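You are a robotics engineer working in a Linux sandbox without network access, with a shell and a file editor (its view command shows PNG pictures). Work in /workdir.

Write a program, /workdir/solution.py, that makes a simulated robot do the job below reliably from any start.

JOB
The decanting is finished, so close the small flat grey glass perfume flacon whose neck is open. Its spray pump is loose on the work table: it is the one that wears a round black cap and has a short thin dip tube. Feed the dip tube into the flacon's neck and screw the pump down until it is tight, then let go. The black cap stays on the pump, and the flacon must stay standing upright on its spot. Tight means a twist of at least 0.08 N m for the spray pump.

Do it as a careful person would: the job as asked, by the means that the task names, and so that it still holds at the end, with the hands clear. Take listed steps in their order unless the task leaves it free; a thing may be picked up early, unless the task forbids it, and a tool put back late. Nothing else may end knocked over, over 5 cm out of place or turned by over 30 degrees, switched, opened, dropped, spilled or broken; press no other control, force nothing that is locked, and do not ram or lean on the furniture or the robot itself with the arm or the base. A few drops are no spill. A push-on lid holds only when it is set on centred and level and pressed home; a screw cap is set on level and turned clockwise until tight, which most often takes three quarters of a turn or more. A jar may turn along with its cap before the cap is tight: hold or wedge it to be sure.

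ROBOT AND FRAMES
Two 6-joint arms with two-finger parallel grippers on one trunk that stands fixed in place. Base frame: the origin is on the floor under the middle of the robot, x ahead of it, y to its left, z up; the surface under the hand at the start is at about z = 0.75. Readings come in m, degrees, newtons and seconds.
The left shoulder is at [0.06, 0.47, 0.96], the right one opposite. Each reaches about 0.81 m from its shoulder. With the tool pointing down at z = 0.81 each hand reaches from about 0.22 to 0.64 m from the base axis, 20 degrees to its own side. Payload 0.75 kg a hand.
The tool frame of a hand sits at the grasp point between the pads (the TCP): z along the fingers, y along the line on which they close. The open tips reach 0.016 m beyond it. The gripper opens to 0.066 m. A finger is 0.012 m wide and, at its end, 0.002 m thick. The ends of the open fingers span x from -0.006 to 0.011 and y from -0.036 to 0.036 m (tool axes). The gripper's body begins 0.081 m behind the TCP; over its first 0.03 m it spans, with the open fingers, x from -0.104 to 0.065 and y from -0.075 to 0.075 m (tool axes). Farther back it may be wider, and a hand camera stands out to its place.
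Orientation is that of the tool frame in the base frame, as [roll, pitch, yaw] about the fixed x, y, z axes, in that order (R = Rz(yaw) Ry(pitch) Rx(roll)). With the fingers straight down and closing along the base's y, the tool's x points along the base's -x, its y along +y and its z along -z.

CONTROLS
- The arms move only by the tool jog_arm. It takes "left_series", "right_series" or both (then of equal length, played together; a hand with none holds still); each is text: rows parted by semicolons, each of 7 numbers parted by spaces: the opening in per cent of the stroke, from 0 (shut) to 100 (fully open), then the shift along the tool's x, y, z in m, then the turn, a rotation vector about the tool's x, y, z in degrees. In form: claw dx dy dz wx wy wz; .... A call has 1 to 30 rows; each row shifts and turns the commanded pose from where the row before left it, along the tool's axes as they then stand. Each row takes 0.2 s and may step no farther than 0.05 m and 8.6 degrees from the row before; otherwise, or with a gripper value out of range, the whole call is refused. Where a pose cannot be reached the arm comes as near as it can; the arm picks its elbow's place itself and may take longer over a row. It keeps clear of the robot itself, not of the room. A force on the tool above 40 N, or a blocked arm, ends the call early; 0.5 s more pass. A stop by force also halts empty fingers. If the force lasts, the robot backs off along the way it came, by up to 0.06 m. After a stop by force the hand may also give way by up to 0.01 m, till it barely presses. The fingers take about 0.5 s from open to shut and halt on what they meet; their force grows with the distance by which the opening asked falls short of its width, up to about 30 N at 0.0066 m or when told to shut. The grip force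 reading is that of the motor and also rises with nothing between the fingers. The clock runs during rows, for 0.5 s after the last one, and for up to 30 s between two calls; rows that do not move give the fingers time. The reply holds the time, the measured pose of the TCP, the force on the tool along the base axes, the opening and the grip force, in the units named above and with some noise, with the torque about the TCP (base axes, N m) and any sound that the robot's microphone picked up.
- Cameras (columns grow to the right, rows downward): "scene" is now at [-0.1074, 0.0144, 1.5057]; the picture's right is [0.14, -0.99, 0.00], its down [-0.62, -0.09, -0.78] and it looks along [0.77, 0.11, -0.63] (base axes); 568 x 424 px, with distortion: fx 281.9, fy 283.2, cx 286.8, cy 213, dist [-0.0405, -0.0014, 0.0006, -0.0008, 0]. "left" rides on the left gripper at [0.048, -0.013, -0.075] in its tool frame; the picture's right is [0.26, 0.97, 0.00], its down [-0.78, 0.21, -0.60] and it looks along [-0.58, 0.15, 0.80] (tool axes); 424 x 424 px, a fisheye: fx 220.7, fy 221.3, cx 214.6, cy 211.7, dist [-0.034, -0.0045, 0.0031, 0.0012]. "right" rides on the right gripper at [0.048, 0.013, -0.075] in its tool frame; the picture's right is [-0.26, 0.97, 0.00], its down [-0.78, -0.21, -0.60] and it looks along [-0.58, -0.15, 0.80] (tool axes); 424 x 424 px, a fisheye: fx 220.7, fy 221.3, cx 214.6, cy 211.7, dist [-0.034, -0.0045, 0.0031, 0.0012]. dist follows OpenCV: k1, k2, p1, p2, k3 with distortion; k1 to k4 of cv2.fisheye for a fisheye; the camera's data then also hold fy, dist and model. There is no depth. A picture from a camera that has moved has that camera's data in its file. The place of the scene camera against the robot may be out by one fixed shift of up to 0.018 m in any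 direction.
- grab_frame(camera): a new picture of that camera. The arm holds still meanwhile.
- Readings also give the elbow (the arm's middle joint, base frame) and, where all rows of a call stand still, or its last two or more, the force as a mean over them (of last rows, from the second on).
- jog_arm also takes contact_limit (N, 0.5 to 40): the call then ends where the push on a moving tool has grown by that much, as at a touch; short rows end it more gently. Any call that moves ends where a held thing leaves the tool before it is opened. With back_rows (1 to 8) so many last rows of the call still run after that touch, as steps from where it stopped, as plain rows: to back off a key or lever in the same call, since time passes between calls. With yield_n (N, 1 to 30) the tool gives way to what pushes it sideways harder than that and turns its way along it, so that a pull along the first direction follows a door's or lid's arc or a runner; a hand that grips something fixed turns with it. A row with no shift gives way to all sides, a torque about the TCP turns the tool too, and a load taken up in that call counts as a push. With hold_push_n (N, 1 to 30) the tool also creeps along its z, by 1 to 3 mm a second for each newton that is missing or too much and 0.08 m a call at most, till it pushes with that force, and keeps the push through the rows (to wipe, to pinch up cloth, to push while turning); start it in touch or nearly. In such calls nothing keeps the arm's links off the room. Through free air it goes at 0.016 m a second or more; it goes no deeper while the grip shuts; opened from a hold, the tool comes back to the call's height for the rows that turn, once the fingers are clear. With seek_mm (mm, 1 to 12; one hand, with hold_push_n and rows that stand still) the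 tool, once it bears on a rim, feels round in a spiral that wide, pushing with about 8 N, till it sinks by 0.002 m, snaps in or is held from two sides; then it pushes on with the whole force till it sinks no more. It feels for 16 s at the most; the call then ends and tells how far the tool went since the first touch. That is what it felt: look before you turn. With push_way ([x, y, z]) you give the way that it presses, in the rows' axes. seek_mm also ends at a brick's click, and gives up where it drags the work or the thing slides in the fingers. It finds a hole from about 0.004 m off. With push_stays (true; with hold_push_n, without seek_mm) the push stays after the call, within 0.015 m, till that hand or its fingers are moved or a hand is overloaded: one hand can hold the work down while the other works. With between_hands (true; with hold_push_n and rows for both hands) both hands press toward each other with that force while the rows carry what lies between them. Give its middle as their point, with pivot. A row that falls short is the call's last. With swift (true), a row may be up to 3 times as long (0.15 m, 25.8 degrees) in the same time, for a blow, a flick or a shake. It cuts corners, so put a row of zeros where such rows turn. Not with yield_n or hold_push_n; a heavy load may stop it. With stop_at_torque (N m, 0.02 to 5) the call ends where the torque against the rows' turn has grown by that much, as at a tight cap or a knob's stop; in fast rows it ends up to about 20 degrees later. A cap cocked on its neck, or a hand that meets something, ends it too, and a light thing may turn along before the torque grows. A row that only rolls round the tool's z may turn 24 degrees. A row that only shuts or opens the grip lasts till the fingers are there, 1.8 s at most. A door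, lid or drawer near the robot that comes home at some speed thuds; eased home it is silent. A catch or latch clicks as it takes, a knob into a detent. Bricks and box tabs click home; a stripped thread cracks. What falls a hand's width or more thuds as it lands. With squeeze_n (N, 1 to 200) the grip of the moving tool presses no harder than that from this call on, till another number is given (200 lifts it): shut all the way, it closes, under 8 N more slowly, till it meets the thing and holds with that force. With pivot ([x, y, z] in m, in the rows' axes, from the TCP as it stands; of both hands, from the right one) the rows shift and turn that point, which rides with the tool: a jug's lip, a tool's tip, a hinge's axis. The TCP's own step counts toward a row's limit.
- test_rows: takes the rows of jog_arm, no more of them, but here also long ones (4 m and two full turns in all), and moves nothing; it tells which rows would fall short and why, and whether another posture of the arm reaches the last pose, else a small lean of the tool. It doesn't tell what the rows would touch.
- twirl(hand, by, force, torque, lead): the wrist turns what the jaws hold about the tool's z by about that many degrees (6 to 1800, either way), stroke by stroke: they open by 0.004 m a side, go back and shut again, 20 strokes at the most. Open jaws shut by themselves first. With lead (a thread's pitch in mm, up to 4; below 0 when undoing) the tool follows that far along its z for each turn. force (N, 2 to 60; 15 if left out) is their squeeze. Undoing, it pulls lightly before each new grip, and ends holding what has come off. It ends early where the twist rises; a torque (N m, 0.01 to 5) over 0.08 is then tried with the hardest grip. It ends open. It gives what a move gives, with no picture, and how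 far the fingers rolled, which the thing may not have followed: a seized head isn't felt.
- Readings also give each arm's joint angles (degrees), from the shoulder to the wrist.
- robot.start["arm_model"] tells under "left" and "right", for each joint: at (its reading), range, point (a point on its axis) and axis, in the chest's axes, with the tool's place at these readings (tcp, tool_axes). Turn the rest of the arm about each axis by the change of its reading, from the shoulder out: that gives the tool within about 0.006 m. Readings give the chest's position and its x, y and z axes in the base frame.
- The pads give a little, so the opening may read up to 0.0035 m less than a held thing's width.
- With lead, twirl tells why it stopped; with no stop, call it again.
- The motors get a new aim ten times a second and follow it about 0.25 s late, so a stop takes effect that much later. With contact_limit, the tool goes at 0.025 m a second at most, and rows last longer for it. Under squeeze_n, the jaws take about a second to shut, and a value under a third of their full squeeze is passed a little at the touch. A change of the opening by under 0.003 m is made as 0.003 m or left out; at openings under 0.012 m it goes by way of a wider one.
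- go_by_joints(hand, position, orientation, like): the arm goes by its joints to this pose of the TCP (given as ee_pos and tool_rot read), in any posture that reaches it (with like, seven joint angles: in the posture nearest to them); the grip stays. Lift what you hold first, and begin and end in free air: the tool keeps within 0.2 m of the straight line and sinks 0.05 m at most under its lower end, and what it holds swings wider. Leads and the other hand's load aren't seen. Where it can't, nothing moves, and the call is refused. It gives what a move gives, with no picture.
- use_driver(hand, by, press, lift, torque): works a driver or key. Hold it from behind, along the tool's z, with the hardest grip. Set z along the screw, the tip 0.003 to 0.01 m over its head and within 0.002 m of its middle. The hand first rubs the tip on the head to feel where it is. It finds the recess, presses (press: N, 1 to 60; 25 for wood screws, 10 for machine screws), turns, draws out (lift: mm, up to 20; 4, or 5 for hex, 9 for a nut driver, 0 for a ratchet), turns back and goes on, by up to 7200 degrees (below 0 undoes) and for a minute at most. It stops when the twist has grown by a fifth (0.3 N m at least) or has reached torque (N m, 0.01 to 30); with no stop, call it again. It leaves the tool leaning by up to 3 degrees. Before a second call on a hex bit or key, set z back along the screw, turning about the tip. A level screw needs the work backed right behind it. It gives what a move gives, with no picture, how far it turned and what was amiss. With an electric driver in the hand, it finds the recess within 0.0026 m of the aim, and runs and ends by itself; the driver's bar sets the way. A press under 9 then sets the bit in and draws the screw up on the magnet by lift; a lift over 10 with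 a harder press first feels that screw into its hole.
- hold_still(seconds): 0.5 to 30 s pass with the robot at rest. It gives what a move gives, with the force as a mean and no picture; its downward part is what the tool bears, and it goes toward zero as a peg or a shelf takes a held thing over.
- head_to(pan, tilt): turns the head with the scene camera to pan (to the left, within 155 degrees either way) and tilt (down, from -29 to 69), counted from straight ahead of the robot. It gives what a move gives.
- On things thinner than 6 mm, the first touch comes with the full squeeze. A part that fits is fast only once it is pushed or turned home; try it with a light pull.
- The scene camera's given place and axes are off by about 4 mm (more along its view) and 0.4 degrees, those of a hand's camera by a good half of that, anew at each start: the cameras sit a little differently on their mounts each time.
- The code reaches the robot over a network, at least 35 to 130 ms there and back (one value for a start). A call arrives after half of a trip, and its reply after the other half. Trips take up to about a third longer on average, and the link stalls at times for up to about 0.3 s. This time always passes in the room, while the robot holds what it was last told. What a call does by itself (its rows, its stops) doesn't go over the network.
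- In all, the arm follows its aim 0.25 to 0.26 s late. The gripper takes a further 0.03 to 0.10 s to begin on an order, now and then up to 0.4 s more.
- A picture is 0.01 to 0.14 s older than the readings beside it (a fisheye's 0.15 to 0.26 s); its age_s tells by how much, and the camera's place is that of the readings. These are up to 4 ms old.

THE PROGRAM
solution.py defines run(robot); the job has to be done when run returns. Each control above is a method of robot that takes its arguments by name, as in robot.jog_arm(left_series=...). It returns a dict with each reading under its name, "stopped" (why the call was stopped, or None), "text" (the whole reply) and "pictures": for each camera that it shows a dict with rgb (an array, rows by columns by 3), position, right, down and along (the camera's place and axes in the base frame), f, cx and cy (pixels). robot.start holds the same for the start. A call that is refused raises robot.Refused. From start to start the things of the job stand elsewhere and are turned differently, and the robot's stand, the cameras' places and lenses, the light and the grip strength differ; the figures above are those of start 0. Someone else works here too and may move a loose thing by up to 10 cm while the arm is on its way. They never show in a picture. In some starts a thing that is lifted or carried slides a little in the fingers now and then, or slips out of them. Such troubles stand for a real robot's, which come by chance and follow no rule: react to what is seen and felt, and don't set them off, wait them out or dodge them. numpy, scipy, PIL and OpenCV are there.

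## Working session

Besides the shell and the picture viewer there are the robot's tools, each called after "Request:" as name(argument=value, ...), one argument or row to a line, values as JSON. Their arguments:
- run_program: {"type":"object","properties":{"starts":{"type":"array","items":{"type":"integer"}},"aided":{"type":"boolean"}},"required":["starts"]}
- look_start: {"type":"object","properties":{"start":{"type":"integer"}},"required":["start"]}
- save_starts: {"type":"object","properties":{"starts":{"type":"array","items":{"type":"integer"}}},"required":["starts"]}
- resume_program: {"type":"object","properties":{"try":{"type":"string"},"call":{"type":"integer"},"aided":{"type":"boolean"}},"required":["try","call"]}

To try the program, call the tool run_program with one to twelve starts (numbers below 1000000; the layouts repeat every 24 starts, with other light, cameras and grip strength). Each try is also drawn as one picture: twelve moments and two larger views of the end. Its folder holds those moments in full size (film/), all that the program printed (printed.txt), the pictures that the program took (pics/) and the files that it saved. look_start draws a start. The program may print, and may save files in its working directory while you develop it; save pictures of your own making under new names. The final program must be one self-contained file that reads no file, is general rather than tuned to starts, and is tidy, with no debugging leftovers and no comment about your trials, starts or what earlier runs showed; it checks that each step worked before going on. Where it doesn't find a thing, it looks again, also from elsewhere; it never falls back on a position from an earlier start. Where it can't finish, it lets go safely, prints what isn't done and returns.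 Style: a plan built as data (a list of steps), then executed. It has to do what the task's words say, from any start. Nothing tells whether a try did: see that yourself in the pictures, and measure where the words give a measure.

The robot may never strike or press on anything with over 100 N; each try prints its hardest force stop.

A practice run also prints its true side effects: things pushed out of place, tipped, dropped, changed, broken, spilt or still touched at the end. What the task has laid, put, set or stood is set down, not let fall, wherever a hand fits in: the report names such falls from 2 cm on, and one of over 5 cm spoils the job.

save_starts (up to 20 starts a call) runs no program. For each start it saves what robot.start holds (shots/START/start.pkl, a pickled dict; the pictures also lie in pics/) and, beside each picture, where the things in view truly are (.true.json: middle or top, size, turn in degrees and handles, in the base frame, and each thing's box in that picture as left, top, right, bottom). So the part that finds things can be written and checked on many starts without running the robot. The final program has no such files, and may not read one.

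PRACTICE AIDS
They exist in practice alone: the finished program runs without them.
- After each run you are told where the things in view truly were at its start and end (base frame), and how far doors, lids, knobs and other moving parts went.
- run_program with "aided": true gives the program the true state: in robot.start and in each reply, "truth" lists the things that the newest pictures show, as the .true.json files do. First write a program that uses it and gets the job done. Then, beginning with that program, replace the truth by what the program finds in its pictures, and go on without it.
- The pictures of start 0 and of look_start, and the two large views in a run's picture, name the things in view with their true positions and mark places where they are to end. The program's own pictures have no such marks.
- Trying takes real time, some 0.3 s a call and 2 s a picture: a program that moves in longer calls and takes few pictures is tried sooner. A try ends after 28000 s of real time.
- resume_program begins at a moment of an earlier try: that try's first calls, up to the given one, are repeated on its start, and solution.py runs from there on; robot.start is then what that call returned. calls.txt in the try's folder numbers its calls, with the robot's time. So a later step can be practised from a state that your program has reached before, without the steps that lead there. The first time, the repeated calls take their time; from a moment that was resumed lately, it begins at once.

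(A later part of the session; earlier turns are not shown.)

```bash
cd /workdir && cat src/c_arm.py src/d_planning.py
```

```text
# ---------------------------------------------------------------- arms

FULL_OPENING = 0.066
REACH = 0.578                                           # farther out, joint friction reads as a large force
PLAY = np.array([0.16, 0.63, 0.4, 0.2, 0.2, 0.2])       # degrees by which friction holds each joint back
STIFFNESS = np.array([5.0, 5.4, 7.0, 1.0, 1.0, 1.0])    # N m per degree
SHOULDER = np.eye(6)[1]

Posture = namedtuple("Posture", "place axes elbow wrist")


class Linkage:
    """Kinematics of one arm, for many poses at once, with the wrist always bent the same way."""

    def __init__(self, start, side):
        model = start["arm_model"][side]
        shoulder, elbow, wrist = np.array(model["point"])[[1, 3, 5]]
        self.sign = -1 if side == "left" else 1
        self.shoulder = np.array(start["chest position"]) + shoulder
        self.upper, self.fore = length(elbow - shoulder), length(wrist - elbow)
        self.hand = length(np.array(model["tcp"]) - wrist)
        ahead = (elbow - shoulder) @ heading(self.sign * model["at"][0])
        self.crank = np.degrees(np.arctan2(ahead, (elbow - shoulder)[2])) - model["at"][1]
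        self.limits = np.delete(np.array(model["range"]), 2, 0) + [4, -4]
        self.limits[2, 0] = self.bend(REACH) + self.crank
        self.limits[4, 0] = 12

    def bend(self, distance):
        cosine = (distance ** 2 - self.upper ** 2 - self.fore ** 2) / (2 * self.upper * self.fore)
        return np.degrees(np.arccos(np.clip(cosine, -1, 1)))

    def posture(self, joints):
        q = np.moveaxis(np.asarray(joints), -1, 0)
        base = about("z", self.sign * q[0])
        elbow = self.shoulder + (base @ about("y", q[1] + self.crank))[..., 2] * self.upper
        fore = base @ about("y", q[1] + q[2])
        wrist = elbow + fore[..., 2] * self.fore
        axes = fore @ about("z", self.sign * q[3]) @ about("y", q[4]) @ about("z", self.sign * q[5])
        return Posture(wrist + axes[..., 2] * self.hand, axes, elbow, wrist)

    def joints(self, place, axes):
        wrist = place - axes[..., 2] * self.hand - self.shoulder
        bend = self.bend(length(wrist))
        lifted = np.arctan2(self.fore * np.sin(np.radians(bend)), self.upper + self.fore * np.cos(np.radians(bend)))
        pitch = np.degrees(np.arctan2(length(wrist[..., :2]), wrist[..., 2]) - lifted)
        m = np.swapaxes(about("z", azimuth(wrist)) @ about("y", pitch + bend), -1, -2) @ axes
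        return np.stack([self.sign * azimuth(wrist), pitch - self.crank, bend + self.crank,
                         self.sign * azimuth(m[..., 2]), np.degrees(np.arccos(np.clip(m[..., 2, 2], -1, 1))),
                         self.sign * np.degrees(np.arctan2(m[..., 2, 1], -m[..., 2, 0]))], -1)

    def slack(self, joints):
        """Degrees to the nearest limit; below zero where the posture is not to be used."""
        return np.minimum(joints - self.limits[:, 0], self.limits[:, 1] - joints).min(-1)

    def jacobian(self, joints):
        """Shift (m) and turn (degrees) of the tool for each degree of each joint."""
        now, moved = self.posture(joints), self.posture(joints + 0.01 * np.eye(6))
        return np.hstack([moved.place - now.place, turn_vector(moved.axes @ now.axes.T)]).T / 0.01

    def band(self, joints):
        """The middle and the half width of the commands that leave these joints standing.

        The shoulder sags and sticks the more, the farther out it carries the wrist."""
        out = length((self.posture(joints).wrist - self.shoulder)[:2])
        return joints + SHOULDER * (0.72 - 2.8 * out), PLAY + SHOULDER * 1.1 * out

    def bearing(self, joints, force):
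        """By how much the commands must lead for the tool to bear down with this force."""
        return -np.degrees(self.jacobian(joints)[2]) * force / STIFFNESS


class Link:
    """The robot and its latest readings."""

    def __init__(self, robot):
        self.robot, self.readings = robot, robot.start

    def call(self, control, **arguments):
        try:
            reply = getattr(self.robot, control)(**arguments)
        except self.robot.Refused as refusal:
            raise Setback(f"{control} was refused: {refusal}") from refusal
        self.readings = {**self.readings, **reply}
        return reply

    def view(self, camera, hand=None):
        return View(self.call("grab_frame", camera=camera)["pictures"][camera], hand)


class Arm:
    """One arm, steered by its joints so that their play and sag can be allowed for."""

    def __init__(self, link, side):
        self.link, self.side = link, side
        self.linkage = Linkage(link.robot.start, side)
        self.camera = np.array([0.048, 0.013 * self.linkage.sign, -0.075])
        self.opening = min(float(self.read("gripper_width")), FULL_OPENING)
        self.load = None            # the held pump, in the tool's frame
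        self.aim = self.joints      # the joints as commanded
        self.bias = np.zeros(6)     # how far the friction's band has been found to be off

    def read(self, name):
        return np.array(self.link.readings[f"{self.side}_{name}"], float)

    @property
    def place(self):
        return self.read("ee_pos")

    @property
    def axes(self):
        return Rotation.from_euler("xyz", self.read("tool_rot"), degrees=True).as_matrix()

    @property
    def joints(self):
        """The joint readings, refined by the finer reading of the tool's place."""
        joints = np.delete(self.read("joint angles"), 2)
        miss = self.place - self.linkage.posture(joints).place
        system = np.vstack([self.linkage.jacobian(joints)[:3] * 1000, np.eye(6)])
        return joints + np.linalg.lstsq(system, np.r_[miss * 1000, np.zeros(6)], rcond=None)[0]

    @property
    def strain(self):
        """Where each command lies within the friction's band: at -1 or 1 the joint is about to move."""
        middle, play = self.linkage.band(self.joints)
        return (self.aim - middle - self.bias) / play

    def in_base(self, sight):
        return Sight(self.place + self.axes @ sight.place, self.axes @ sight.axes, sight.score)

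    def in_tool(self, sight):
        return Sight((sight.place - self.place) @ self.axes, self.axes.T @ sight.axes, sight.score)

    def view(self):
        return self.link.view(self.side, (self.place, self.axes, float(self.read("gripper_width"))))

    def rows(self, aims, pace):
        """Rows that lead the command through these joint values, at a share of the greatest pace."""
        joints = [self.aim]
        for aim in aims:
            fine = self.linkage.posture(np.linspace(joints[-1], aim, 9))
            shift = length(np.diff(fine.place, axis=0)).max() * 8
            twist = length(turn_vector(fine.axes[1:] @ fine.axes[:-1].transpose(0, 2, 1))).max() * 8
            count = max(shift / 0.045, twist / 8.2, np.abs(aim - joints[-1]).max() / 10) / pace
            joints.extend(np.linspace(joints[-1], aim, max(1, int(np.ceil(count))) + 1)[1:])
        places, axes, _, _ = self.linkage.posture(np.array(joints))
        return [[*((places[i + 1] - places[i]) @ axes[i]), *turn_vector(axes[i].T @ axes[i + 1])]
                for i in range(len(joints) - 1)]

    def command(self, aims, pace=1.0, rest=1, **options):
        """Send the command through these joint values; returns why it was stopped, or None."""
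        claw = 100 * self.opening / FULL_OPENING
        rows = [" ".join(f"{v:.6f}" for v in (claw, *row)) for row in self.rows(aims, pace) + [[0] * 6] * rest]
        stopped = None
        while rows and not stopped:
            series = {f"{self.side}_series": ";".join(rows[:30])}
            stopped, rows = self.link.call("jog_arm", **series, **options)["stopped"], rows[30:]
        if len(aims):
            self.aim = np.array(aims[-1])
        if stopped or np.abs(self.aim - self.joints).max() > 12:
            self.aim = self.joints
        return stopped

    def lead(self, joints, strain, force=0.0):
        """The command that strains these joints so against their friction and bears down with a force."""
        middle, play = self.linkage.band(joints)
        return middle + self.bias + strain * play + self.linkage.bearing(joints, force)

    def follow(self, path, pace=1.0):
        """Draw the joints along a path, taking up their play wherever they reverse."""
        last, strain, aims = self.joints, self.strain, []
        for joints in path:
            way, far = np.sign(joints - last), np.abs(joints - last)
            needed = np.where(far > 1, way, np.where(far > 0.03, way * np.maximum(way * strain, 0.85), strain))
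            if np.abs(needed - strain).max() > 1 and far.max() > 0.6:
                aims.append(self.lead(last, needed))
            aims.append(self.lead(joints, needed))
            last, strain = joints, needed
        stopped = self.command(aims, pace)
        if stopped:
            raise Setback(f"the {self.side} arm was stopped: {stopped}")
        self.bias += 0.35 * (far > 1) * np.clip(last - self.joints, -1, 1)

    def bear_along(self, path, force, pace=1.0, **options):
        """Follow a path while bearing down with about this force; returns why it was stopped, or None."""
        path = np.array([self.joints, *path])
        speed = np.gradient(path, axis=0) if len(path) > 1 else np.zeros((1, 6))
        loaded, moving = np.sign(self.linkage.bearing(path[0], force)), np.clip(np.abs(speed) / 0.15 - 0.5, 0, 1)
        strains = moving * np.sign(speed) + (1 - moving) * loaded
        return self.command([self.lead(*pair, force) for pair in zip(path, strains)], pace, **options)

    def relax(self):
        """Take the push off the tool without moving it."""
        self.command([self.lead(self.joints, np.clip(self.strain, -0.6, 0.6) * (1 - SHOULDER))])

    def line(self, place, axes):
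        """The joints along a straight line from where the tool is."""
        twist = turn_vector(axes @ self.axes.T)
        count = int(np.ceil(max(1, length(place - self.place) / 0.025, length(twist) / 8)))
        share = np.arange(1, count + 1)[:, None] / count
        return self.linkage.joints(self.place + share * (place - self.place), turn(share * twist) @ self.axes)

    def move(self, place, axes=None, within=None, pace=0.6):
        """Move in a straight line, and then trim the pose until it is right to `within` metres."""
        axes = self.axes if axes is None else axes
        path = self.line(place, axes)
        jumps = np.abs(np.diff([self.joints, *path], axis=0)).max()
        if self.linkage.slack(path).min() < min(-9, self.linkage.slack(self.joints) - 1) or jumps > 60:
            raise Setback(f"the {self.side} arm cannot reach there")
        self.follow(path, pace)
        for _ in range(4 if within else 0):
            if length(place - self.place) < within and length(turn_vector(axes @ self.axes.T)) < 1.2:
                break
            self.trim(place, axes)

    def trim(self, place, axes):
        """A small step toward a pose that avoids reversing the stickiest joints."""
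        joints, strain = self.joints, self.strain
        weights = np.repeat([1 / 0.0003, 1 / 0.5], 3)
        system = np.vstack([self.linkage.jacobian(joints) * weights[:, None], 0.7 * np.eye(6)])
        wanted = np.r_[np.r_[place - self.place, turn_vector(axes @ self.axes.T)] * weights, np.zeros(6)]
        options = []
        for used in ([0, 1, 2, 3, 4, 5], [0, 2, 3, 4, 5], [0, 3, 4, 5]):
            change = np.zeros(6)
            change[used] = np.linalg.lstsq(system[:, used], wanted, rcond=None)[0]
            reversing = (change * strain < -0.02) @ [0, 4, 1, 0, 0, 0]
            options.append((((system @ change - wanted) ** 2).sum() + reversing, change))
        self.follow([joints + min(options, key=lambda option: option[0])[1]])

    def lower(self, most, step=0.002):
        """Go down in short steps until something bears the tool; returns whether it does."""
        start, axes, stalls = self.place, self.axes, 0
        for _ in range(int(most / step) + 12):
            height = self.place[2]
            if stalls == 2 or start[2] - height > most - step / 2:
                break
            (self.trim if self.strain[1] > 0.7 else self.move)(np.r_[start[:2], height - step], axes)
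            stalls = stalls + 1 if height - self.place[2] < 0.4 * step and self.strain[1] > 1.25 else 0
        return start[2] - self.place[2] < most - step / 2

    def open(self, opening):
        if abs(opening - self.opening) > 0.001:
            self.opening, self.load = opening, None
            self.command([], rest=2)

    def shut(self, force):
        self.opening = 0.0
        if self.command([], squeeze_n=force):
            self.command([], squeeze_n=force)

    def holds_cap(self):
        return self.opening == 0 and abs(self.read("gripper_width") - 2 * CAP_RADIUS + 0.001) < 0.004


# ---------------------------------------------------------------- planning

DECK_EDGE, DECK_TOP = 0.22, 0.795       # the robot's own platform
CLUTTER_TOP = 0.93                      # whatever is not bare wood may stand this high
GLARE = 40                              # looking this way, the lamp's reflection hides the white tube
PAD = np.array([0.001, 0.0, 0.009])     # where the cap's middle lies between the fingers
PICK_OPENING = 0.036
HOVER = 0.075                           # this far over a grip the hand clears the flacon
FEED_SLANT = 35                         # the lean of the grip that can stand the pump upright

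# Balls that cover a finger (outward from the pad, along z, radius) and the rest of a hand (x, y, z, radius).
FINGER_BALLS = np.array([[0.002, 0.010, 0.006], [0.005, -0.002, 0.008], [0.007, -0.017, 0.011],
                         [0.011, -0.036, 0.016], [0.015, -0.060, 0.022]])
HAND_BALLS = np.array([[0, y, -0.097, 0.024] for y in (-0.055, -0.02, 0.02, 0.055)] + [
    [0.048, 0, -0.090, 0.022], [-0.05, 0, -0.115, 0.025], [-0.083, 0, -0.105, 0.028],
    [0, 0, -0.14, 0.04], [0, 0, -0.2, 0.045]])
TIP_CORNERS = np.array(list(product((-0.006, 0.011), (-0.02, 0.02), (0.016,))))
FINGERTIPS = 4                          # so many of the balls come first and may reach the table


def balls(arm, joints, opening, load=None):
    """Centres and radii of balls that cover an arm, the wider the less sure their place is."""
    place, axes, elbow, wrist = arm.linkage.posture(joints)
    half = max(opening / 2, CAP_RADIUS)
    hand = np.vstack([[[0.002, side * (half + y), z, r] for y, z, r in FINGER_BALLS for side in (1, -1)],
                      HAND_BALLS])
    if load:
        hand = np.vstack([hand, [*load.place, CAP_HALF], [*(load.place + TUBE_END * load.axes[:, 2]), 0.002]])
    centres = place[..., None, :] + hand[:, :3] @ np.swapaxes(axes, -1, -2)
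    forearm = wrist[..., None, :] + np.linspace(0.25, 1, 4)[:, None] * (elbow - wrist)[..., None, :]
    radii = hand[:, 3] + np.minimum(0.05 * length(hand[:, :3]), 0.008)
    return np.concatenate([centres, forearm], -2), np.r_[radii, [0.05] * 4]


def gap_between(first, second):
    """The least gap between two sets of balls."""
    distances = length(first[0][..., :, None, :] - second[0][..., None, :, :])
    return (distances - first[1][:, None] - second[1]).min((-1, -2))


def shortfall(value, wanted, scale):
    return (np.maximum(wanted - value, 0) / scale) ** 2


class Table:
    """What stands in the arms' way: the clutter round the bare wood, the robot's deck and the flacon."""

    def __init__(self, view):
        self.flacon = None
        self.chart(view)

    def chart(self, view):
        grid = table_map((0.4, 0.0), (0.45, 0.6), TABLE)
        wood = cv2.morphologyEx(np.uint8(view.wood(view.project(grid)) > 0.2), cv2.MORPH_OPEN, disc(0.008))
        bare = cv2.morphologyEx(wood, cv2.MORPH_CLOSE, disc(0.05)) | (grid[..., 0] < DECK_EDGE + 0.04)
        inside, outside = (cv2.distanceTransform(np.uint8(m), cv2.DIST_L2, 5) for m in (bare, 1 - bare))
        self.corner, self.free = grid[0, 0, :2], (inside - outside) * MAP_STEP

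    def room(self, points):
        """The level distance to the nearest clutter."""
        cells = np.clip((points[..., :2] - self.corner) / MAP_STEP, 0, np.array(self.free.shape) - 1).astype(int)
        return self.free[cells[..., 0], cells[..., 1]]

    def from_flacon(self, points):
        half = np.array([FLACON_HALF_WIDTH, FLACON_HALF_DEPTH])
        local = (points - self.flacon.place) @ about("z", azimuth(self.flacon.axes[:, 0]))
        aside = np.maximum(np.abs(local[..., :2]) - half, 0)
        return np.hypot(length(aside), np.maximum(points[..., 2] - TABLE - FLACON_HEIGHT + 0.006, 0))

    def gap(self, cover, flacon=True):
        """The least gap between a set of balls and anything that stands here."""
        centres, radii = cover
        x, z = centres[..., 0], centres[..., 2]
        gaps = [np.where(np.arange(len(radii)) < FINGERTIPS, 1.0, z - TABLE),
                np.hypot(np.maximum(x - DECK_EDGE, 0), np.maximum(z - DECK_TOP, 0)),
                np.hypot(np.maximum(self.room(centres) + 0.03, 0), np.maximum(z - CLUTTER_TOP, 0))]
        if flacon and self.flacon:
            gaps.append(self.from_flacon(centres))
        return (np.min(gaps, 0) - radii).min(-1)

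    def cost(self, arm, places, axes, opening, rise=0.0, flacon=True):
        """How awkward tool poses are, together with the poses `rise` above them; infinite where they cannot be."""
        total = 0
        for height in {0.0, rise / 2, rise}:
            joints = arm.linkage.joints(places + height * UP, axes)
            slack, gap = arm.linkage.slack(joints), self.gap(balls(arm, joints, opening), flacon)
            here = shortfall(slack, 12, 8) + shortfall(gap, 0.02, 0.008) + shortfall(joints[..., 4], 28, 12)
            total = np.maximum(total, np.where((slack > 0) & (gap > 0), here, np.inf))
        return total


def grip_pose(cap, tube, slant, spin, roll):
    """Tool poses that take a lying pump by its cap, slanted toward the tube and rolled about it."""
    axes = about("z", tube) @ about("x", roll) @ leaning(0.0, slant, spin)
    places = cap - axes @ PAD
    lowest = ((TIP_CORNERS - PAD) @ axes[..., 2, :, None])[..., 0].min(-1) + CAP_RADIUS
    return places + axes[..., 2] * (np.maximum(0.0015 - lowest, 0) / axes[..., 2, 2])[..., None], axes


def feed_pose(mouth, toward, height):
    """Tool poses that hold the pump upright with the cap's middle this far over the mouth."""
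    axes = leaning(toward, 90.0 - FEED_SLANT)
    return mouth + height * UP - axes @ PAD, axes


def screw_place(cap, axes):
    """Where the tool grips the upright cap, high enough to keep the fingertips off the flacon."""
    return cap + 0.003 * UP - axes @ PAD


class Stroke:
    """A clockwise turn of the tool about the upright cap, corrected by how the hand's camera sees the cap along it."""

    def __init__(self, first, span):
        self.first, self.span = first, span
        self.caps, self.leans = {}, []
        self.tilt = np.eye(3)

    def axes(self, share):
        return self.tilt @ about("z", -self.span * np.asarray(share)) @ self.first

    def share(self, arm):
        twist = self.tilt.T @ arm.axes @ self.first.T @ about("z", self.span / 2)
        return 0.5 - turn_vector(twist)[2] / self.span

    def learn(self, share, eye, cap):
        """Take in a sighting of the cap; only its lean across the line of sight is trusted."""
        across = unit(np.cross(UP, cap.place - eye))
        self.caps[share] = cap.place
        self.leans.append((across[:2], across @ cap.axes[:, 2]))
        sides, leans = map(np.array, zip(*self.leans))
        lean = np.linalg.solve(sides.T @ sides + 0.05 * np.eye(2), sides.T @ leans)
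        self.tilt = turn(np.degrees(np.cross(UP, np.r_[lean, 1.0])))

    def shift(self, cap):
        """Move the whole stroke so that it begins at the cap."""
        self.caps = {share: place + cap - self.caps[0.0] for share, place in self.caps.items()}

    def pose(self, share):
        curve = np.polyfit(list(self.caps), list(self.caps.values()), 2)
        axes = self.axes(share)
        return screw_place(np.power.outer(share, [2, 1, 0]) @ curve, axes), axes

    def path(self, arm):
        """The joints along the stroke, beginning where the tool is."""
        places, axes = self.pose(np.linspace(0, 1, 1 + round(self.span / 11)))
        joints = arm.linkage.joints(places, axes)
        return joints[1:] - joints[0] + arm.joints


def viewpoints(arm, target):
    """Tool poses that have the target in the part of the hand's picture beyond the fingers, and the lines of sight."""
    toward, lean, spin, distance = choices(range(0, 360, 15), range(0, 81, 10), (0, 180), (0.13, 0.16, 0.2, 0.25))
    axes = leaning(toward, lean, spin)
    sight = unit([0.033, 0, 0.016] - arm.camera) * distance[:, None]
    return target - apply(axes, arm.camera + sight), axes, apply(axes, sight)


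def elevation(sight):
    return np.degrees(np.arcsin(-unit(sight)[..., 2]))


def dazzle(sight):
    """How much a line of sight runs into the glare on the table."""
    return shortfall(np.hypot(wrap(azimuth(sight) - GLARE), 0.7 * (elevation(sight) - 25)), 45, 10)


def cheapest(costs, what):
    if not np.isfinite(np.min(costs)):
        raise Setback(f"there is no room or reach to {what}")
    return np.unravel_index(np.argmin(costs), np.shape(costs))


def route(table, arm, other, goal):
    """Joint corners of the shortest way to a goal that stays high and clear of the table's things and the other arm."""
    def exits(joints):
        place, axes, _, _ = arm.linkage.posture(joints)
        options = [joints - [0, lift, 0, 0, 0, 0] for lift in (0, 5, 12, 22, 35)]
        options += list(arm.linkage.joints(place + np.outer([0.06, 0.12], 0.5 * UP - axes[:, 2]), axes))
        return [q for q in options if q is options[0] or (arm.linkage.slack(q) > -9 and np.abs(q - joints).max() < 50)]

    start, others = arm.joints, balls(other, other.joints, other.opening, other.load)
    ways = []
    for out, back in product(exits(start), exits(goal)):
        corners = np.array([start, out, back, goal])
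        path = np.vstack([np.linspace(a, b, n) for a, b, n in zip(corners, corners[1:], (5, 30, 5))])
        cover = balls(arm, path, arm.opening, arm.load)
        lowest = (cover[0][..., 2] - cover[1]).min(-1) - TABLE - FLACON_HEIGHT
        gaps = np.array([table.gap(cover), gap_between(cover, others), lowest])
        wanted = np.minimum(np.minimum(gaps[:, :1], gaps[:, -1:]) - 0.002, 0.025)
        lack = np.maximum(wanted - gaps, 0).max()
        ways.append((1e4 * lack + np.abs(np.diff(corners, axis=0)).max(1).sum(), lack, corners[1:]))
    _, lack, corners = min(ways, key=lambda way: way[0])
    if lack > 0.015:
        raise Setback(f"the {arm.side} arm has no clear way")
    return corners
```

```bash
cd /workdir && cat src/e_job.py src/h_plan.py
```

```text
# ---------------------------------------------------------------- the job

WORK_CENTRE, WORK_HALF = np.array([0.42, 0.0, TABLE]), (0.23, 0.32)
COMB = list(product((0.34, 0.49), (0.0, 0.17, -0.17)))
MIDWAY = np.array([0.33, 0.0, TABLE])   # both arms reach here
AROUND = np.arange(0, 360, 10)
FEED_GRIP = (FEED_SLANT, 180, 0)
STAND_OFF = 0.05                        # from this far back the feeding hand sees the whole flacon
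PUMP_SEEN, FLACON_SEEN = 0.55, 0.45     # the least scores that confirm a thing where it is expected
PUMP_SURE, FLACON_SURE = 0.7, 0.35      # and those that count anywhere
CAP_SEEN = 0.55
SCREW_OPENING = 0.046
PUSH = 18                               # N; keeps the flacon from turning along
TWIST_PACE = 1.4

# What has become of the pump.
LOST, AWKWARD, CARRIED, HANDY = "not found", "lying awkwardly", "being moved", "lying within reach"
HELD, ON_NECK, TIGHT, DONE = "in the hand", "loose on the neck", "tight but unchecked", "done"


class Job:
    def __init__(self, robot):
        self.link = Link(robot)
        self.arms = [Arm(self.link, side) for side in ("left", "right")]
        self.views = [View(robot.start["pictures"]["scene"])]
        self.table = Table(self.views[0])
        self.surveys = 0
        self.state = LOST
        self.pump = None                # where it lies, or stands on the neck
        self.arm = self.grip = None     # the arm that works it, and how that took it from the table
        self.feeds = []                 # the azimuths from which feeding has been tried
        self.watched = None             # the flacon and the held pump as the other hand's camera sees them
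        self.stroke = None
        self.turned = 0.0               # degrees by which the pump has been screwed down

    def other(self, arm):
        return self.arms[arm is self.arms[0]]

    @property
    def mouth(self):
        return np.r_[self.table.flacon.place[:2], TABLE + FLACON_HEIGHT]

    # ---- moving about

    def travel(self, arm, place, axes):
        goal = arm.linkage.joints(place, axes)
        if arm.linkage.slack(goal) < -9:
            raise Setback(f"the {arm.side} arm cannot reach there")
        arm.follow(route(self.table, arm, self.other(arm), goal), pace=0.7 if arm.load else 1.0)

    def park(self, arm):
        toward = 25 * arm.linkage.sign
        place = arm.linkage.shoulder + 0.25 * heading(toward) + 0.07 * UP
        if length(place - arm.place) > 0.03:
            self.travel(arm, place, leaning(toward, 0))

    def backdrop_cost(self, target, sights):
        """How poorly a thing would stand out from what lies behind it along these lines of sight."""
        behind = target + sights * ((target[2] - TABLE) / np.maximum(-sights[..., 2:], 0.01))
        return dazzle(sights) + np.minimum(shortfall(self.table.room(behind), 0.03, 0.025), 3)

    def look_at(self, target, distance, slope):
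        """A picture of a target, taken by an empty hand from about this distance and elevation."""
        options = []
        for arm in self.arms:
            places, axes, sights = viewpoints(arm, target)
            costs = (self.table.cost(arm, places, axes, FULL_OPENING) + self.backdrop_cost(target, sights)
                     + ((length(sights) - distance) / 0.03) ** 2 + ((elevation(sights) - slope) / 12) ** 2
                     + shortfall(places[:, 2], TABLE + 0.11, 0.005)
                     + np.abs(arm.linkage.joints(places, axes) - arm.joints).max(1) / 100)
            best = np.argmin(costs)
            options.append((np.inf if arm.load else costs[best], arm, places[best], axes[best]))
        _, arm, place, axes = options[cheapest([option[0] for option in options], "look at the table")[0]]
        self.park(self.other(arm))
        arm.open(FULL_OPENING)
        self.travel(arm, place, axes)
        return arm.view()

    # ---- finding the things

    def find_flacon(self):
        for arm in self.arms:
            self.park(arm)
        self.link.call("head_to", pan=(0, 10, -10)[self.surveys % 3], tilt=52)
        self.surveys += 1
        self.views = [self.link.view("scene")]
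        self.table.chart(self.views[0])
        self.table.flacon = self.locate(search_flacon, FLACON_SURE, "the flacon")

    def find_pump(self):
        self.pump = self.locate(search_pump, PUMP_SURE, "the pump")
        self.judge_lie()

    def locate(self, search, sure, name):
        """Follow the head camera's leads, and then comb the table, until a hand's picture shows the thing."""
        leads = [lead.place for lead in search(self.views[0], WORK_CENTRE, WORK_HALF)[:3] if lead.score > 0.15]
        best = ranked(search(view, WORK_CENTRE, WORK_HALF)[0] for view in self.views[1:])[0]
        for lead in leads + COMB:
            if best.score > sure:
                break
            self.views.append(self.look_at(np.r_[lead[:2], TABLE + 0.02], 0.2, 70))
            best = search(self.views[-1], WORK_CENTRE, WORK_HALF)[0]
        if best.score <= sure:
            raise Setback(f"{name} is not to be seen on the table")
        return best

    def sight_pump(self, view):
        """Find the lying pump in a close picture, near where it was or farther off."""
        for half in (0.05, 0.14):
            self.pump = ranked([search_pump(view, self.pump.place, half)[0], self.pump._replace(score=PUMP_SURE)])[0]
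            if self.pump.score > PUMP_SURE:
                return self.follow_pump(view, 0.003)
        raise Setback("the pump is not where it was seen")

    def follow_pump(self, view, doubt):
        self.pump = refine(pump_score, view, self.pump, doubt, 0, spin=3, depth=doubt)
        if self.pump.score < PUMP_SEEN:
            raise Setback("the pump is no longer under the hand")

    def sight_flacon(self, view):
        """The flacon in a close picture, near where it was."""
        sight = seek(flacon_score, view, Sight(self.mouth, about("z", azimuth(self.table.flacon.axes[:, 0])), 0), 0.025)
        if sight.score < FLACON_SEEN:
            raise Setback("the flacon is not where it was seen")
        return sight

    # ---- picking up and laying down

    def lying(self):
        """The lying pump's place and the azimuth of its tube."""
        return self.pump.place, azimuth(self.pump.axes[:, 2])

    def grip_cost(self, arm, cap, tube, slant, spin, roll):
        level = cap * [1, 1, 0] + (TABLE + CAP_RADIUS) * UP
        return self.table.cost(arm, *grip_pose(level, tube, slant, spin, roll), PICK_OPENING, HOVER) + (roll / 10) ** 2

    def feed_costs(self, arm, towards):
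        """How awkward it is to feed the tube with the fingers pointing to these azimuths."""
        near = feed_pose(self.mouth, towards, SEATED)
        far = feed_pose(self.mouth - STAND_OFF * heading(towards), towards, TUBE_END + 0.025)
        return (np.maximum(self.table.cost(arm, *near, 0, 0.07, flacon=False), self.table.cost(arm, *far, 0, flacon=False))
                + self.backdrop_cost(self.mouth, heading(towards) - 0.6 * UP))

    def plan_feed_grip(self):
        """The arm and grip that take the pump as it lies so that it can be stood upright over the neck."""
        costs = [self.grip_cost(arm, *self.lying(), *FEED_GRIP) + self.feed_costs(arm, AROUND).min()
                 for arm in self.arms]
        return min(costs), self.arms[np.argmin(costs)], FEED_GRIP

    def staging_spots(self):
        """Places and azimuths at which the pump would lie well for the feeding grip, with their costs."""
        x, y, tubes = choices(np.arange(0.27, 0.48, 0.03), np.arange(-0.24, 0.25, 0.03), range(0, 360, 15))
        spots = np.column_stack([x, y, np.full_like(x, TABLE + CAP_RADIUS)])
        costs = np.min([np.maximum(*(self.grip_cost(arm, spots, tubes + off, *FEED_GRIP) for off in (-10, 10)))
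                        + self.feed_costs(arm, AROUND).min() for arm in self.arms], 0)
        costs = np.minimum(costs, 25 + 100 * length(spots - MIDWAY))
        for point in (spots, spots + TUBE_END * heading(tubes), spots - 0.1 * heading(tubes)):
            costs += shortfall(self.table.from_flacon(point), 0.07, 0.02)
        costs += shortfall(self.table.room(spots), 0.07, 0.02) + length(spots - self.pump.place) / 0.3
        few = np.argsort(costs)[:600]
        return spots[few], tubes[few], costs[few]

    def plan_carry(self):
        """The arm and grip that can take the pump as it lies and lay it on a good staging spot."""
        spots, tubes, costs = self.staging_spots()
        grips = choices(range(-50, 41, 5), (0, 180), (-16, -8, 0, 8, 16))
        plans = []
        for arm in self.arms:
            picks = self.grip_cost(arm, *self.lying(), *grips) + (grips[0] / 30) ** 2
            for k in np.argsort(picks)[:12]:
                onward = (costs + self.grip_cost(arm, spots, tubes, *grips[:, k])).min()
                plans.append((picks[k] + onward, arm, tuple(grips[:, k])))
        return min(plans, key=lambda plan: plan[0])

    def hover_over_pump(self, planner):
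        """Hover over the pump and plan anew by what the hand sees, until the plan holds; gives its arm and grip."""
        plan = planner()
        for _ in range(4):
            cost, arm, grip = plan
            cheapest([cost], "take the pump")
            self.park(self.other(arm))
            arm.open(FULL_OPENING)
            cap, tube = self.lying()
            place, axes = grip_pose(cap, tube, *grip)
            self.travel(arm, np.r_[place[:2], TABLE + 0.018 + HOVER], axes)
            view = arm.view()
            self.sight_pump(view)
            flacon = search_flacon(view, self.pump.place, 0.12)[0]
            if flacon.score > FLACON_SURE:
                self.table.flacon = flacon
            plan = planner()
            near = length((self.pump.place - cap)[:2]) < 0.03 and abs(wrap(self.lying()[1] - tube)) < 20
            if near and self.grip_cost(arm, *self.lying(), *grip) < min(cost, plan[0]) + 3:
                return arm, grip
        raise Setback("the hand does not come to rest over the pump")

    def pick_up(self, planner, state):
        """Go down round the cap until the fingertips touch the table, grip it and lift it."""
        arm, grip = self.arm, self.grip = self.hover_over_pump(planner)
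        arm.open(PICK_OPENING)
        for height, within, doubt in ((0.06, None, None), (0.028, 0.002, 0.004), (0.011, 0.001, 0.002)):
            place, axes = grip_pose(*self.lying(), *grip)
            arm.move(place + height * UP, axes, within)
            if doubt:
                self.follow_pump(arm.view(), doubt)
        place, axes = grip_pose(*self.lying(), *grip)
        arm.move(place + 0.007 * UP, axes)
        arm.lower(0.014)
        arm.relax()
        self.follow_pump(arm.view(), 0.0015)
        load = arm.in_tool(self.pump)
        arm.shut(25)
        if not arm.holds_cap():
            raise Setback("the fingers missed the cap")
        arm.load = Sight(load.place * [1, 0, 1], frame(load.axes[:, 2] * [1, 0, 1], np.array([0, 1.0, 0])), 0)
        self.state = state
        arm.move(arm.place + HOVER * UP)
        arm.load = arm.in_tool(self.see_load(arm, arm.view()))
        if arm.load.score < PUMP_SEEN:
            raise Setback("the pump is not to be seen in the fingers")

    def see_load(self, arm, view, shown=TUBE_END):
        """The pump in the fingers, as it sat there before unless it has plainly shifted."""
        if not arm.holds_cap():
            raise Setback("the pump has slipped out of the fingers")
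        score, before = partial(pump_score, shown=shown), arm.in_base(arm.load)
        same, shifted = refine(score, view, before, 0.0005, 0.5, 0.5), refine(score, view, before, 0.003, 3, 3)
        return shifted if shifted.score > same.score + 0.1 else same

    def lay_down(self):
        """Set the held pump down where it will lie well for the feeding grip."""
        arm, (spots, tubes, costs) = self.arm, self.staging_spots()
        best = cheapest(costs + self.grip_cost(arm, spots, tubes, *self.grip), "lay the pump down")
        spot, axes = spots[best], grip_pose(spots[best], tubes[best], *self.grip)[1]
        self.park(self.other(arm))
        self.travel(arm, spot - axes @ arm.load.place + HOVER * UP, axes)
        arm.load = arm.in_tool(self.see_load(arm, arm.view()))
        arm.move(spot - axes @ arm.load.place + 0.012 * UP, axes)
        if not arm.lower(0.035, 0.0025):
            raise Setback("the table does not take the pump")
        arm.relax()
        self.pump, self.state = arm.in_base(arm.load), LOST
        arm.open(2 * CAP_RADIUS + 0.006)
        arm.open(PICK_OPENING)
        arm.move(arm.place + HOVER * UP)
        self.sight_pump(arm.view())
        self.judge_lie()

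    def judge_lie(self):
        self.state = HANDY if self.plan_feed_grip()[0] < 8 else AWKWARD

    def take_to_move(self):
        self.pick_up(self.plan_carry, CARRIED)

    def take_to_feed(self):
        self.pick_up(self.plan_feed_grip, HELD)

    # ---- feeding the tube into the neck

    def plan_feed(self):
        """The azimuth to which the feeder's fingers point, and a pose from which the other hand looks across them."""
        arm, watcher, mouth = self.arm, self.other(self.arm), self.mouth
        places, axes, sights = viewpoints(watcher, mouth)
        views = (self.table.cost(watcher, places, axes, FULL_OPENING) + self.backdrop_cost(mouth + 0.015 * UP, sights)
                 + (length(sights) / 0.12) ** 2 + ((elevation(sights) - 30) / 10) ** 2)
        few = np.argsort(views)[:200]
        cover = balls(watcher, watcher.linkage.joints(places[few], axes[few]), FULL_OPENING)
        lines = mouth - sights[few, None] * np.linspace(0.3, 1, 8)[:, None], np.full(8, 0.012)
        costs = self.feed_costs(arm, AROUND)[:, None] + views[few]
        for row, toward in zip(costs, AROUND):
            row += ((1 - np.abs(np.sin(np.radians(azimuth(sights[few]) - toward)))) / 0.15) ** 2
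            own = [balls(arm, arm.linkage.joints(*feed_pose(mouth - back * heading(toward), toward, height)), 0)
                   for back, height in ((0, SEATED), (0, 0.05), (0, 0.08), (STAND_OFF, 0.07))]
            gap = np.min([gap_between(cover, each) for each in own], 0)
            row += np.where(gap > 0.015, shortfall(gap, 0.04, 0.01), np.inf)
            row += shortfall(gap_between(lines, own[1]), 0.005, 0.005)
            row += sum(shortfall(abs(wrap(toward - tried)), 30, 10) for tried in self.feeds)
        i, k = cheapest(costs, "feed the tube and watch it")
        self.feeds.append(AROUND[i])
        return AROUND[i], places[few[k]], axes[few[k]]

    def come_over_neck(self):
        """Hold the pump upright over the flacon, with the other hand's camera looking on."""
        arm, watcher = self.arm, self.other(self.arm)
        toward, *watching = self.plan_feed()
        axes = feed_pose(self.mouth, toward, 0)[1]
        axes = righting(axes @ arm.load.axes[:, 2]) @ axes
        self.park(watcher)
        watcher.open(FULL_OPENING)
        self.travel(arm, self.mouth + (TUBE_END + 0.025) * UP - STAND_OFF * heading(toward) - axes @ arm.load.place, axes)
        self.travel(watcher, *watching)
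        watched, flacon = (self.sight_flacon(hand.view()) for hand in (watcher, arm))
        arm.move(flacon.place + (TUBE_END + 0.018) * UP - axes @ arm.load.place, axes, 0.002)
        self.table.flacon = refine(flacon_score, arm.view(), flacon, 0.004, 1.5, spin=2, depth=0.003)
        shifted = arm.in_base(arm.load).place + watched.place - self.table.flacon.place
        pump = seek(pump_score, watcher.view(), arm.in_base(arm.load)._replace(place=shifted), 0.015, 13)
        self.watched = watched, arm.in_tool(pump)

    def sight_mouth(self, shown):
        """The way from the cap to the mouth and the tube's direction, by the pictures of both hands.

        Each camera tells well how the neck lies to the side of the tube, and little else."""
        arm, view = self.arm, self.arm.view()
        self.table.flacon = refine(flacon_score, view, self.table.flacon, 0.002, 0.5, spin=1)
        sightings = [(view.eye, self.see_load(arm, view, shown), self.table.flacon)]
        view, (flacon, load) = self.other(arm).view(), self.watched
        flacon = refine(flacon_score, view, flacon, 0.001, 0.3, spin=1)
        pump = refine(partial(pump_score, shown=shown), view, arm.in_base(load), 0.002, 2 if shown == TUBE_END else 0.5)
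        sightings.append((view.eye, pump, flacon))
        self.watched = flacon, arm.in_tool(pump)
        if min(flacon.score, self.table.flacon.score) < 0.6 * FLACON_SEEN or pump.score < PUMP_SEEN:
            raise Setback("the neck or the tube is out of sight")
        axes = arm.in_base(arm.load).axes
        ways, ups = [], [(np.eye(3) / 6 ** 2, UP @ axes)]
        for eye, pump, flacon in sightings:
            basis = pump.axes.T @ frame(flacon.place - eye, pump.axes[:, 2])
            ways.append((basis / np.square([0.0003, 0.003, 0.02]) @ basis.T, (flacon.place - pump.place) @ pump.axes))
            ups.append((np.outer(basis[:, 0], basis[:, 0]) / 1.5 ** 2, flacon.axes[:, 2] @ pump.axes))
        way, up = (np.linalg.solve(sum(w for w, _ in pairs), sum(w @ v for w, v in pairs)) for pairs in (ways, ups))
        axes = righting(-axes @ unit(up)) @ axes
        return axes @ way, axes[:, 2]

    def aim_tube(self):
        """Stand the pump upright with the tip of its tube just over the mouth."""
        arm = self.arm
        for attempt in range(7):
            way, tube = self.sight_mouth(TUBE_END)
            miss, lean = length((way - TUBE_END * tube)[:2]), np.degrees(length(tube[:2]))
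            if miss < 0.003 and lean < 2 + attempt / 2 and -way[2] < TUBE_END + 0.012:
                return
            axes, tube = (righting(tube) @ arm.axes, -UP) if lean > 2 else (arm.axes, tube)
            over = way + (0.007 + min(miss, 0.008) / 3) * UP - TUBE_END * tube
            arm.move(arm.in_base(arm.load).place + over - axes @ arm.load.place, axes, 0.001)
        raise Setback("the tube's tip does not settle over the mouth")

    def enter(self, end, shown, clearance, depth, tries):
        """Lower the part of the pump that ends at `end` this deep into the mouth.

        Each time that it lands on the rim, the odds of where the mouth truly is are revised."""
        arm, spots = self.arm, offsets(0.003 + clearance, 0.4 * clearance) @ np.eye(3)[:2]
        odds = 1 / (1 + (length(spots) / 0.0018) ** 2) ** 2

        def fits(spot):
            return np.exp(-(length((spots - spot)[..., :2]) / clearance) ** 2)

        for attempt in range(tries):
            if attempt % 5 == 0:
                way, tube = self.sight_mouth(shown)
                rim, axes = arm.place + way - end * tube, arm.axes
                if length((rim - arm.place)[:2]) > 0.007:
                    raise Setback("the tube is not in line with the neck")
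            arm.move(rim + spots[np.argmax(fits(spots[:, None]) @ odds)] + 0.004 * UP, axes, 0.001)
            if not arm.lower(arm.place[2] - rim[2] + depth):
                return
            odds *= 1 - 0.9 * fits(arm.place - rim)
            arm.move(np.r_[arm.place[:2], max(rim[2], arm.place[2]) + 0.005], axes)
        raise Setback("the pump does not go down into the neck")

    def feed_tube(self):
        self.enter(TUBE_END, TUBE_END, 0.0025, 0.014, 6)

    def sink_housing(self):
        self.enter(HOUSING_END, 0.033, 0.001, 0.007, 25)
        if not self.arm.lower(0.014):
            raise Setback("the neck does not take the pump")

    def leave_pump(self):
        arm = self.arm
        arm.relax()
        self.pump, self.state, self.turned = Sight(self.mouth + SEATED * UP, np.eye(3), 0), ON_NECK, 0.0
        arm.open(2 * CAP_RADIUS + 0.004)
        arm.open(0.044)
        arm.move(arm.place + 0.06 * UP - 0.02 * arm.axes[:, 2])

    # ---- screwing the pump down

    def plan_stroke(self):
        """The arm and the long, upright clockwise stroke round the cap that suit best."""
        plans = []
        for arm, lean, spin in product(self.arms, range(0, 41, 4), (0, 180)):
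            axes = leaning(np.arange(0, 360, 5), lean, spin)
            places = screw_place(self.mouth + SEATED * UP, axes)
            costs = self.table.cost(arm, places, axes, SCREW_OPENING, 0.01, flacon=False)
            joints = arm.linkage.joints(places, axes)
            costs[np.abs(joints - np.roll(joints, 1, 0)).max(1) > 20] = np.inf
            for span in (150, 120, 90, 70):
                along = np.array([np.roll(costs, k) for k in range(span // 5 + 1)])
                worst = 4 * along.max(0) + np.abs(np.roll(joints[:, 5], span // 10)) / 500
                plans.append((worst.min() + lean / 8 + (150 - span) / 40, arm, Stroke(axes[np.argmin(worst)], span)))
        return plans[cheapest([plan[0] for plan in plans], "turn the cap")[0]][1:]

    def sight_cap(self, reach=0.0):
        """The cap on the neck and the flacon under it, from above."""
        view = self.arm.view()
        cap = seek(cap_score, view, self.pump, reach, 0) if reach else self.pump
        cap = refine(cap_score, view, cap, 0.002, 3, depth=0.003, pitch=2)
        mouth, tilt = cap.place - SEATED * cap.axes[:, 2], righting(-cap.axes[:, 2]).T
        under = ranked(scan(flacon_score, view, mouth[None], tilt @ axes) for axes in about("z", range(0, 180, 8)))[0]
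        flacon = refine(flacon_score, view, under, 0.002, 2, spin=4, depth=0.001, pitch=2)
        if cap.score < CAP_SEEN or flacon.score < 0.6 * FLACON_SEEN:
            raise Setback("the cap is not to be seen on the flacon")
        self.pump, self.table.flacon = cap, flacon
        return view

    def learn_stroke(self):
        """Bring the open fingers round the cap and see, at three places of the stroke, how the hand must stand."""
        arm, stroke = self.arm, self.stroke = self.plan_stroke()
        self.park(self.other(arm))
        arm.open(FULL_OPENING)
        axes = stroke.axes(0.5)
        self.travel(arm, screw_place(self.pump.place, axes) - 0.07 * axes[:, 2], axes)
        for reach, back in ((0.03, 0.035), (0.008, 0.0)):
            self.sight_cap(reach)
            arm.move(screw_place(self.pump.place, axes) - back * axes[:, 2], axes, 0.002)
        for share in (0.5, 1.0, 0.0):
            axes = stroke.axes(share)
            arm.move(screw_place(self.pump.place, axes), axes, 0.002, pace=1.0)
            stroke.learn(share, self.sight_cap(0.01).eye, self.pump)

    def turn_once(self, stop):
        """Grip the cap, bear down, make a stroke and let go; returns whether the twist rose to `stop`."""
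        arm, stroke = self.arm, self.stroke
        arm.open(SCREW_OPENING)
        arm.move(*stroke.pose(0.0), pace=1.0)
        self.sight_cap(0.008)
        stroke.shift(self.pump.place)
        arm.move(*stroke.pose(0.0), within=0.001)
        arm.relax()
        arm.shut(30)
        if not arm.holds_cap():
            raise Setback("the fingers missed the cap")
        arm.bear_along([], PUSH)
        stopped = arm.bear_along(stroke.path(arm), PUSH, TWIST_PACE, rest=0, swift=True, stop_at_torque=stop)
        self.turned += stroke.share(arm) * stroke.span
        arm.relax()
        arm.open(SCREW_OPENING)
        arm.move(arm.place + 0.006 * UP)
        return stopped

    def screw_down(self):
        for _ in range(8 if self.stroke.span < 130 else 5):
            self.turn_once(0.1)
        self.state = TIGHT

    def check_result(self):
        arm = self.arm
        arm.move(arm.place - 0.07 * arm.axes[:, 2])
        self.sight_cap(0.01)
        self.park(arm)
        self.state = DONE

    # ---- after a setback

    def back_off(self):
        """Let go of a pump that stands on the neck, and raise both hands."""
        for arm in self.arms:
            if arm.load and not arm.holds_cap():
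                arm.load, self.state = None, LOST
            if not arm.load and arm.opening < PICK_OPENING:
                arm.relax()
                arm.open(PICK_OPENING)
            if arm.place[2] < TABLE + 0.13:
                arm.move(np.r_[arm.place[:2], TABLE + 0.135])
        if self.state in (AWKWARD, HANDY):
            self.state = LOST


# ---------------------------------------------------------------- the plan

Step = namedtuple("Step", "aim action when")

PLAN = [
    Step("find the flacon", Job.find_flacon, {LOST, CARRIED, HELD, ON_NECK, TIGHT}),
    Step("find the pump", Job.find_pump, {LOST}),
    Step("take the pump to move it", Job.take_to_move, {AWKWARD}),
    Step("lay the pump within reach", Job.lay_down, {CARRIED}),
    Step("take the pump to feed it", Job.take_to_feed, {HANDY}),
    Step("hold the pump over the neck", Job.come_over_neck, {HELD}),
    Step("aim the tube at the mouth", Job.aim_tube, {HELD}),
    Step("feed the tube into the neck", Job.feed_tube, {HELD}),
    Step("sink the pump onto the neck", Job.sink_housing, {HELD}),
    Step("leave the pump on the neck", Job.leave_pump, {HELD}),
    Step("bring the fingers round the cap", Job.learn_stroke, {ON_NECK}),
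    Step("screw the pump down", Job.screw_down, {ON_NECK}),
    Step("let go and check the closed flacon", Job.check_result, {TIGHT}),
]
ROUNDS = 2


def run(robot):
    job = Job(robot)
    for _ in range(ROUNDS):
        try:
            job.back_off()
            for step in PLAN:
                if job.state in step.when:
                    print(step.aim)
                    step.action(job)
        except Setback as setback:
            print("setback:", setback)
        if job.state == DONE:
            print("done: the pump is tight on the flacon")
            return
    print(f"not done: the pump is {job.state}")
```

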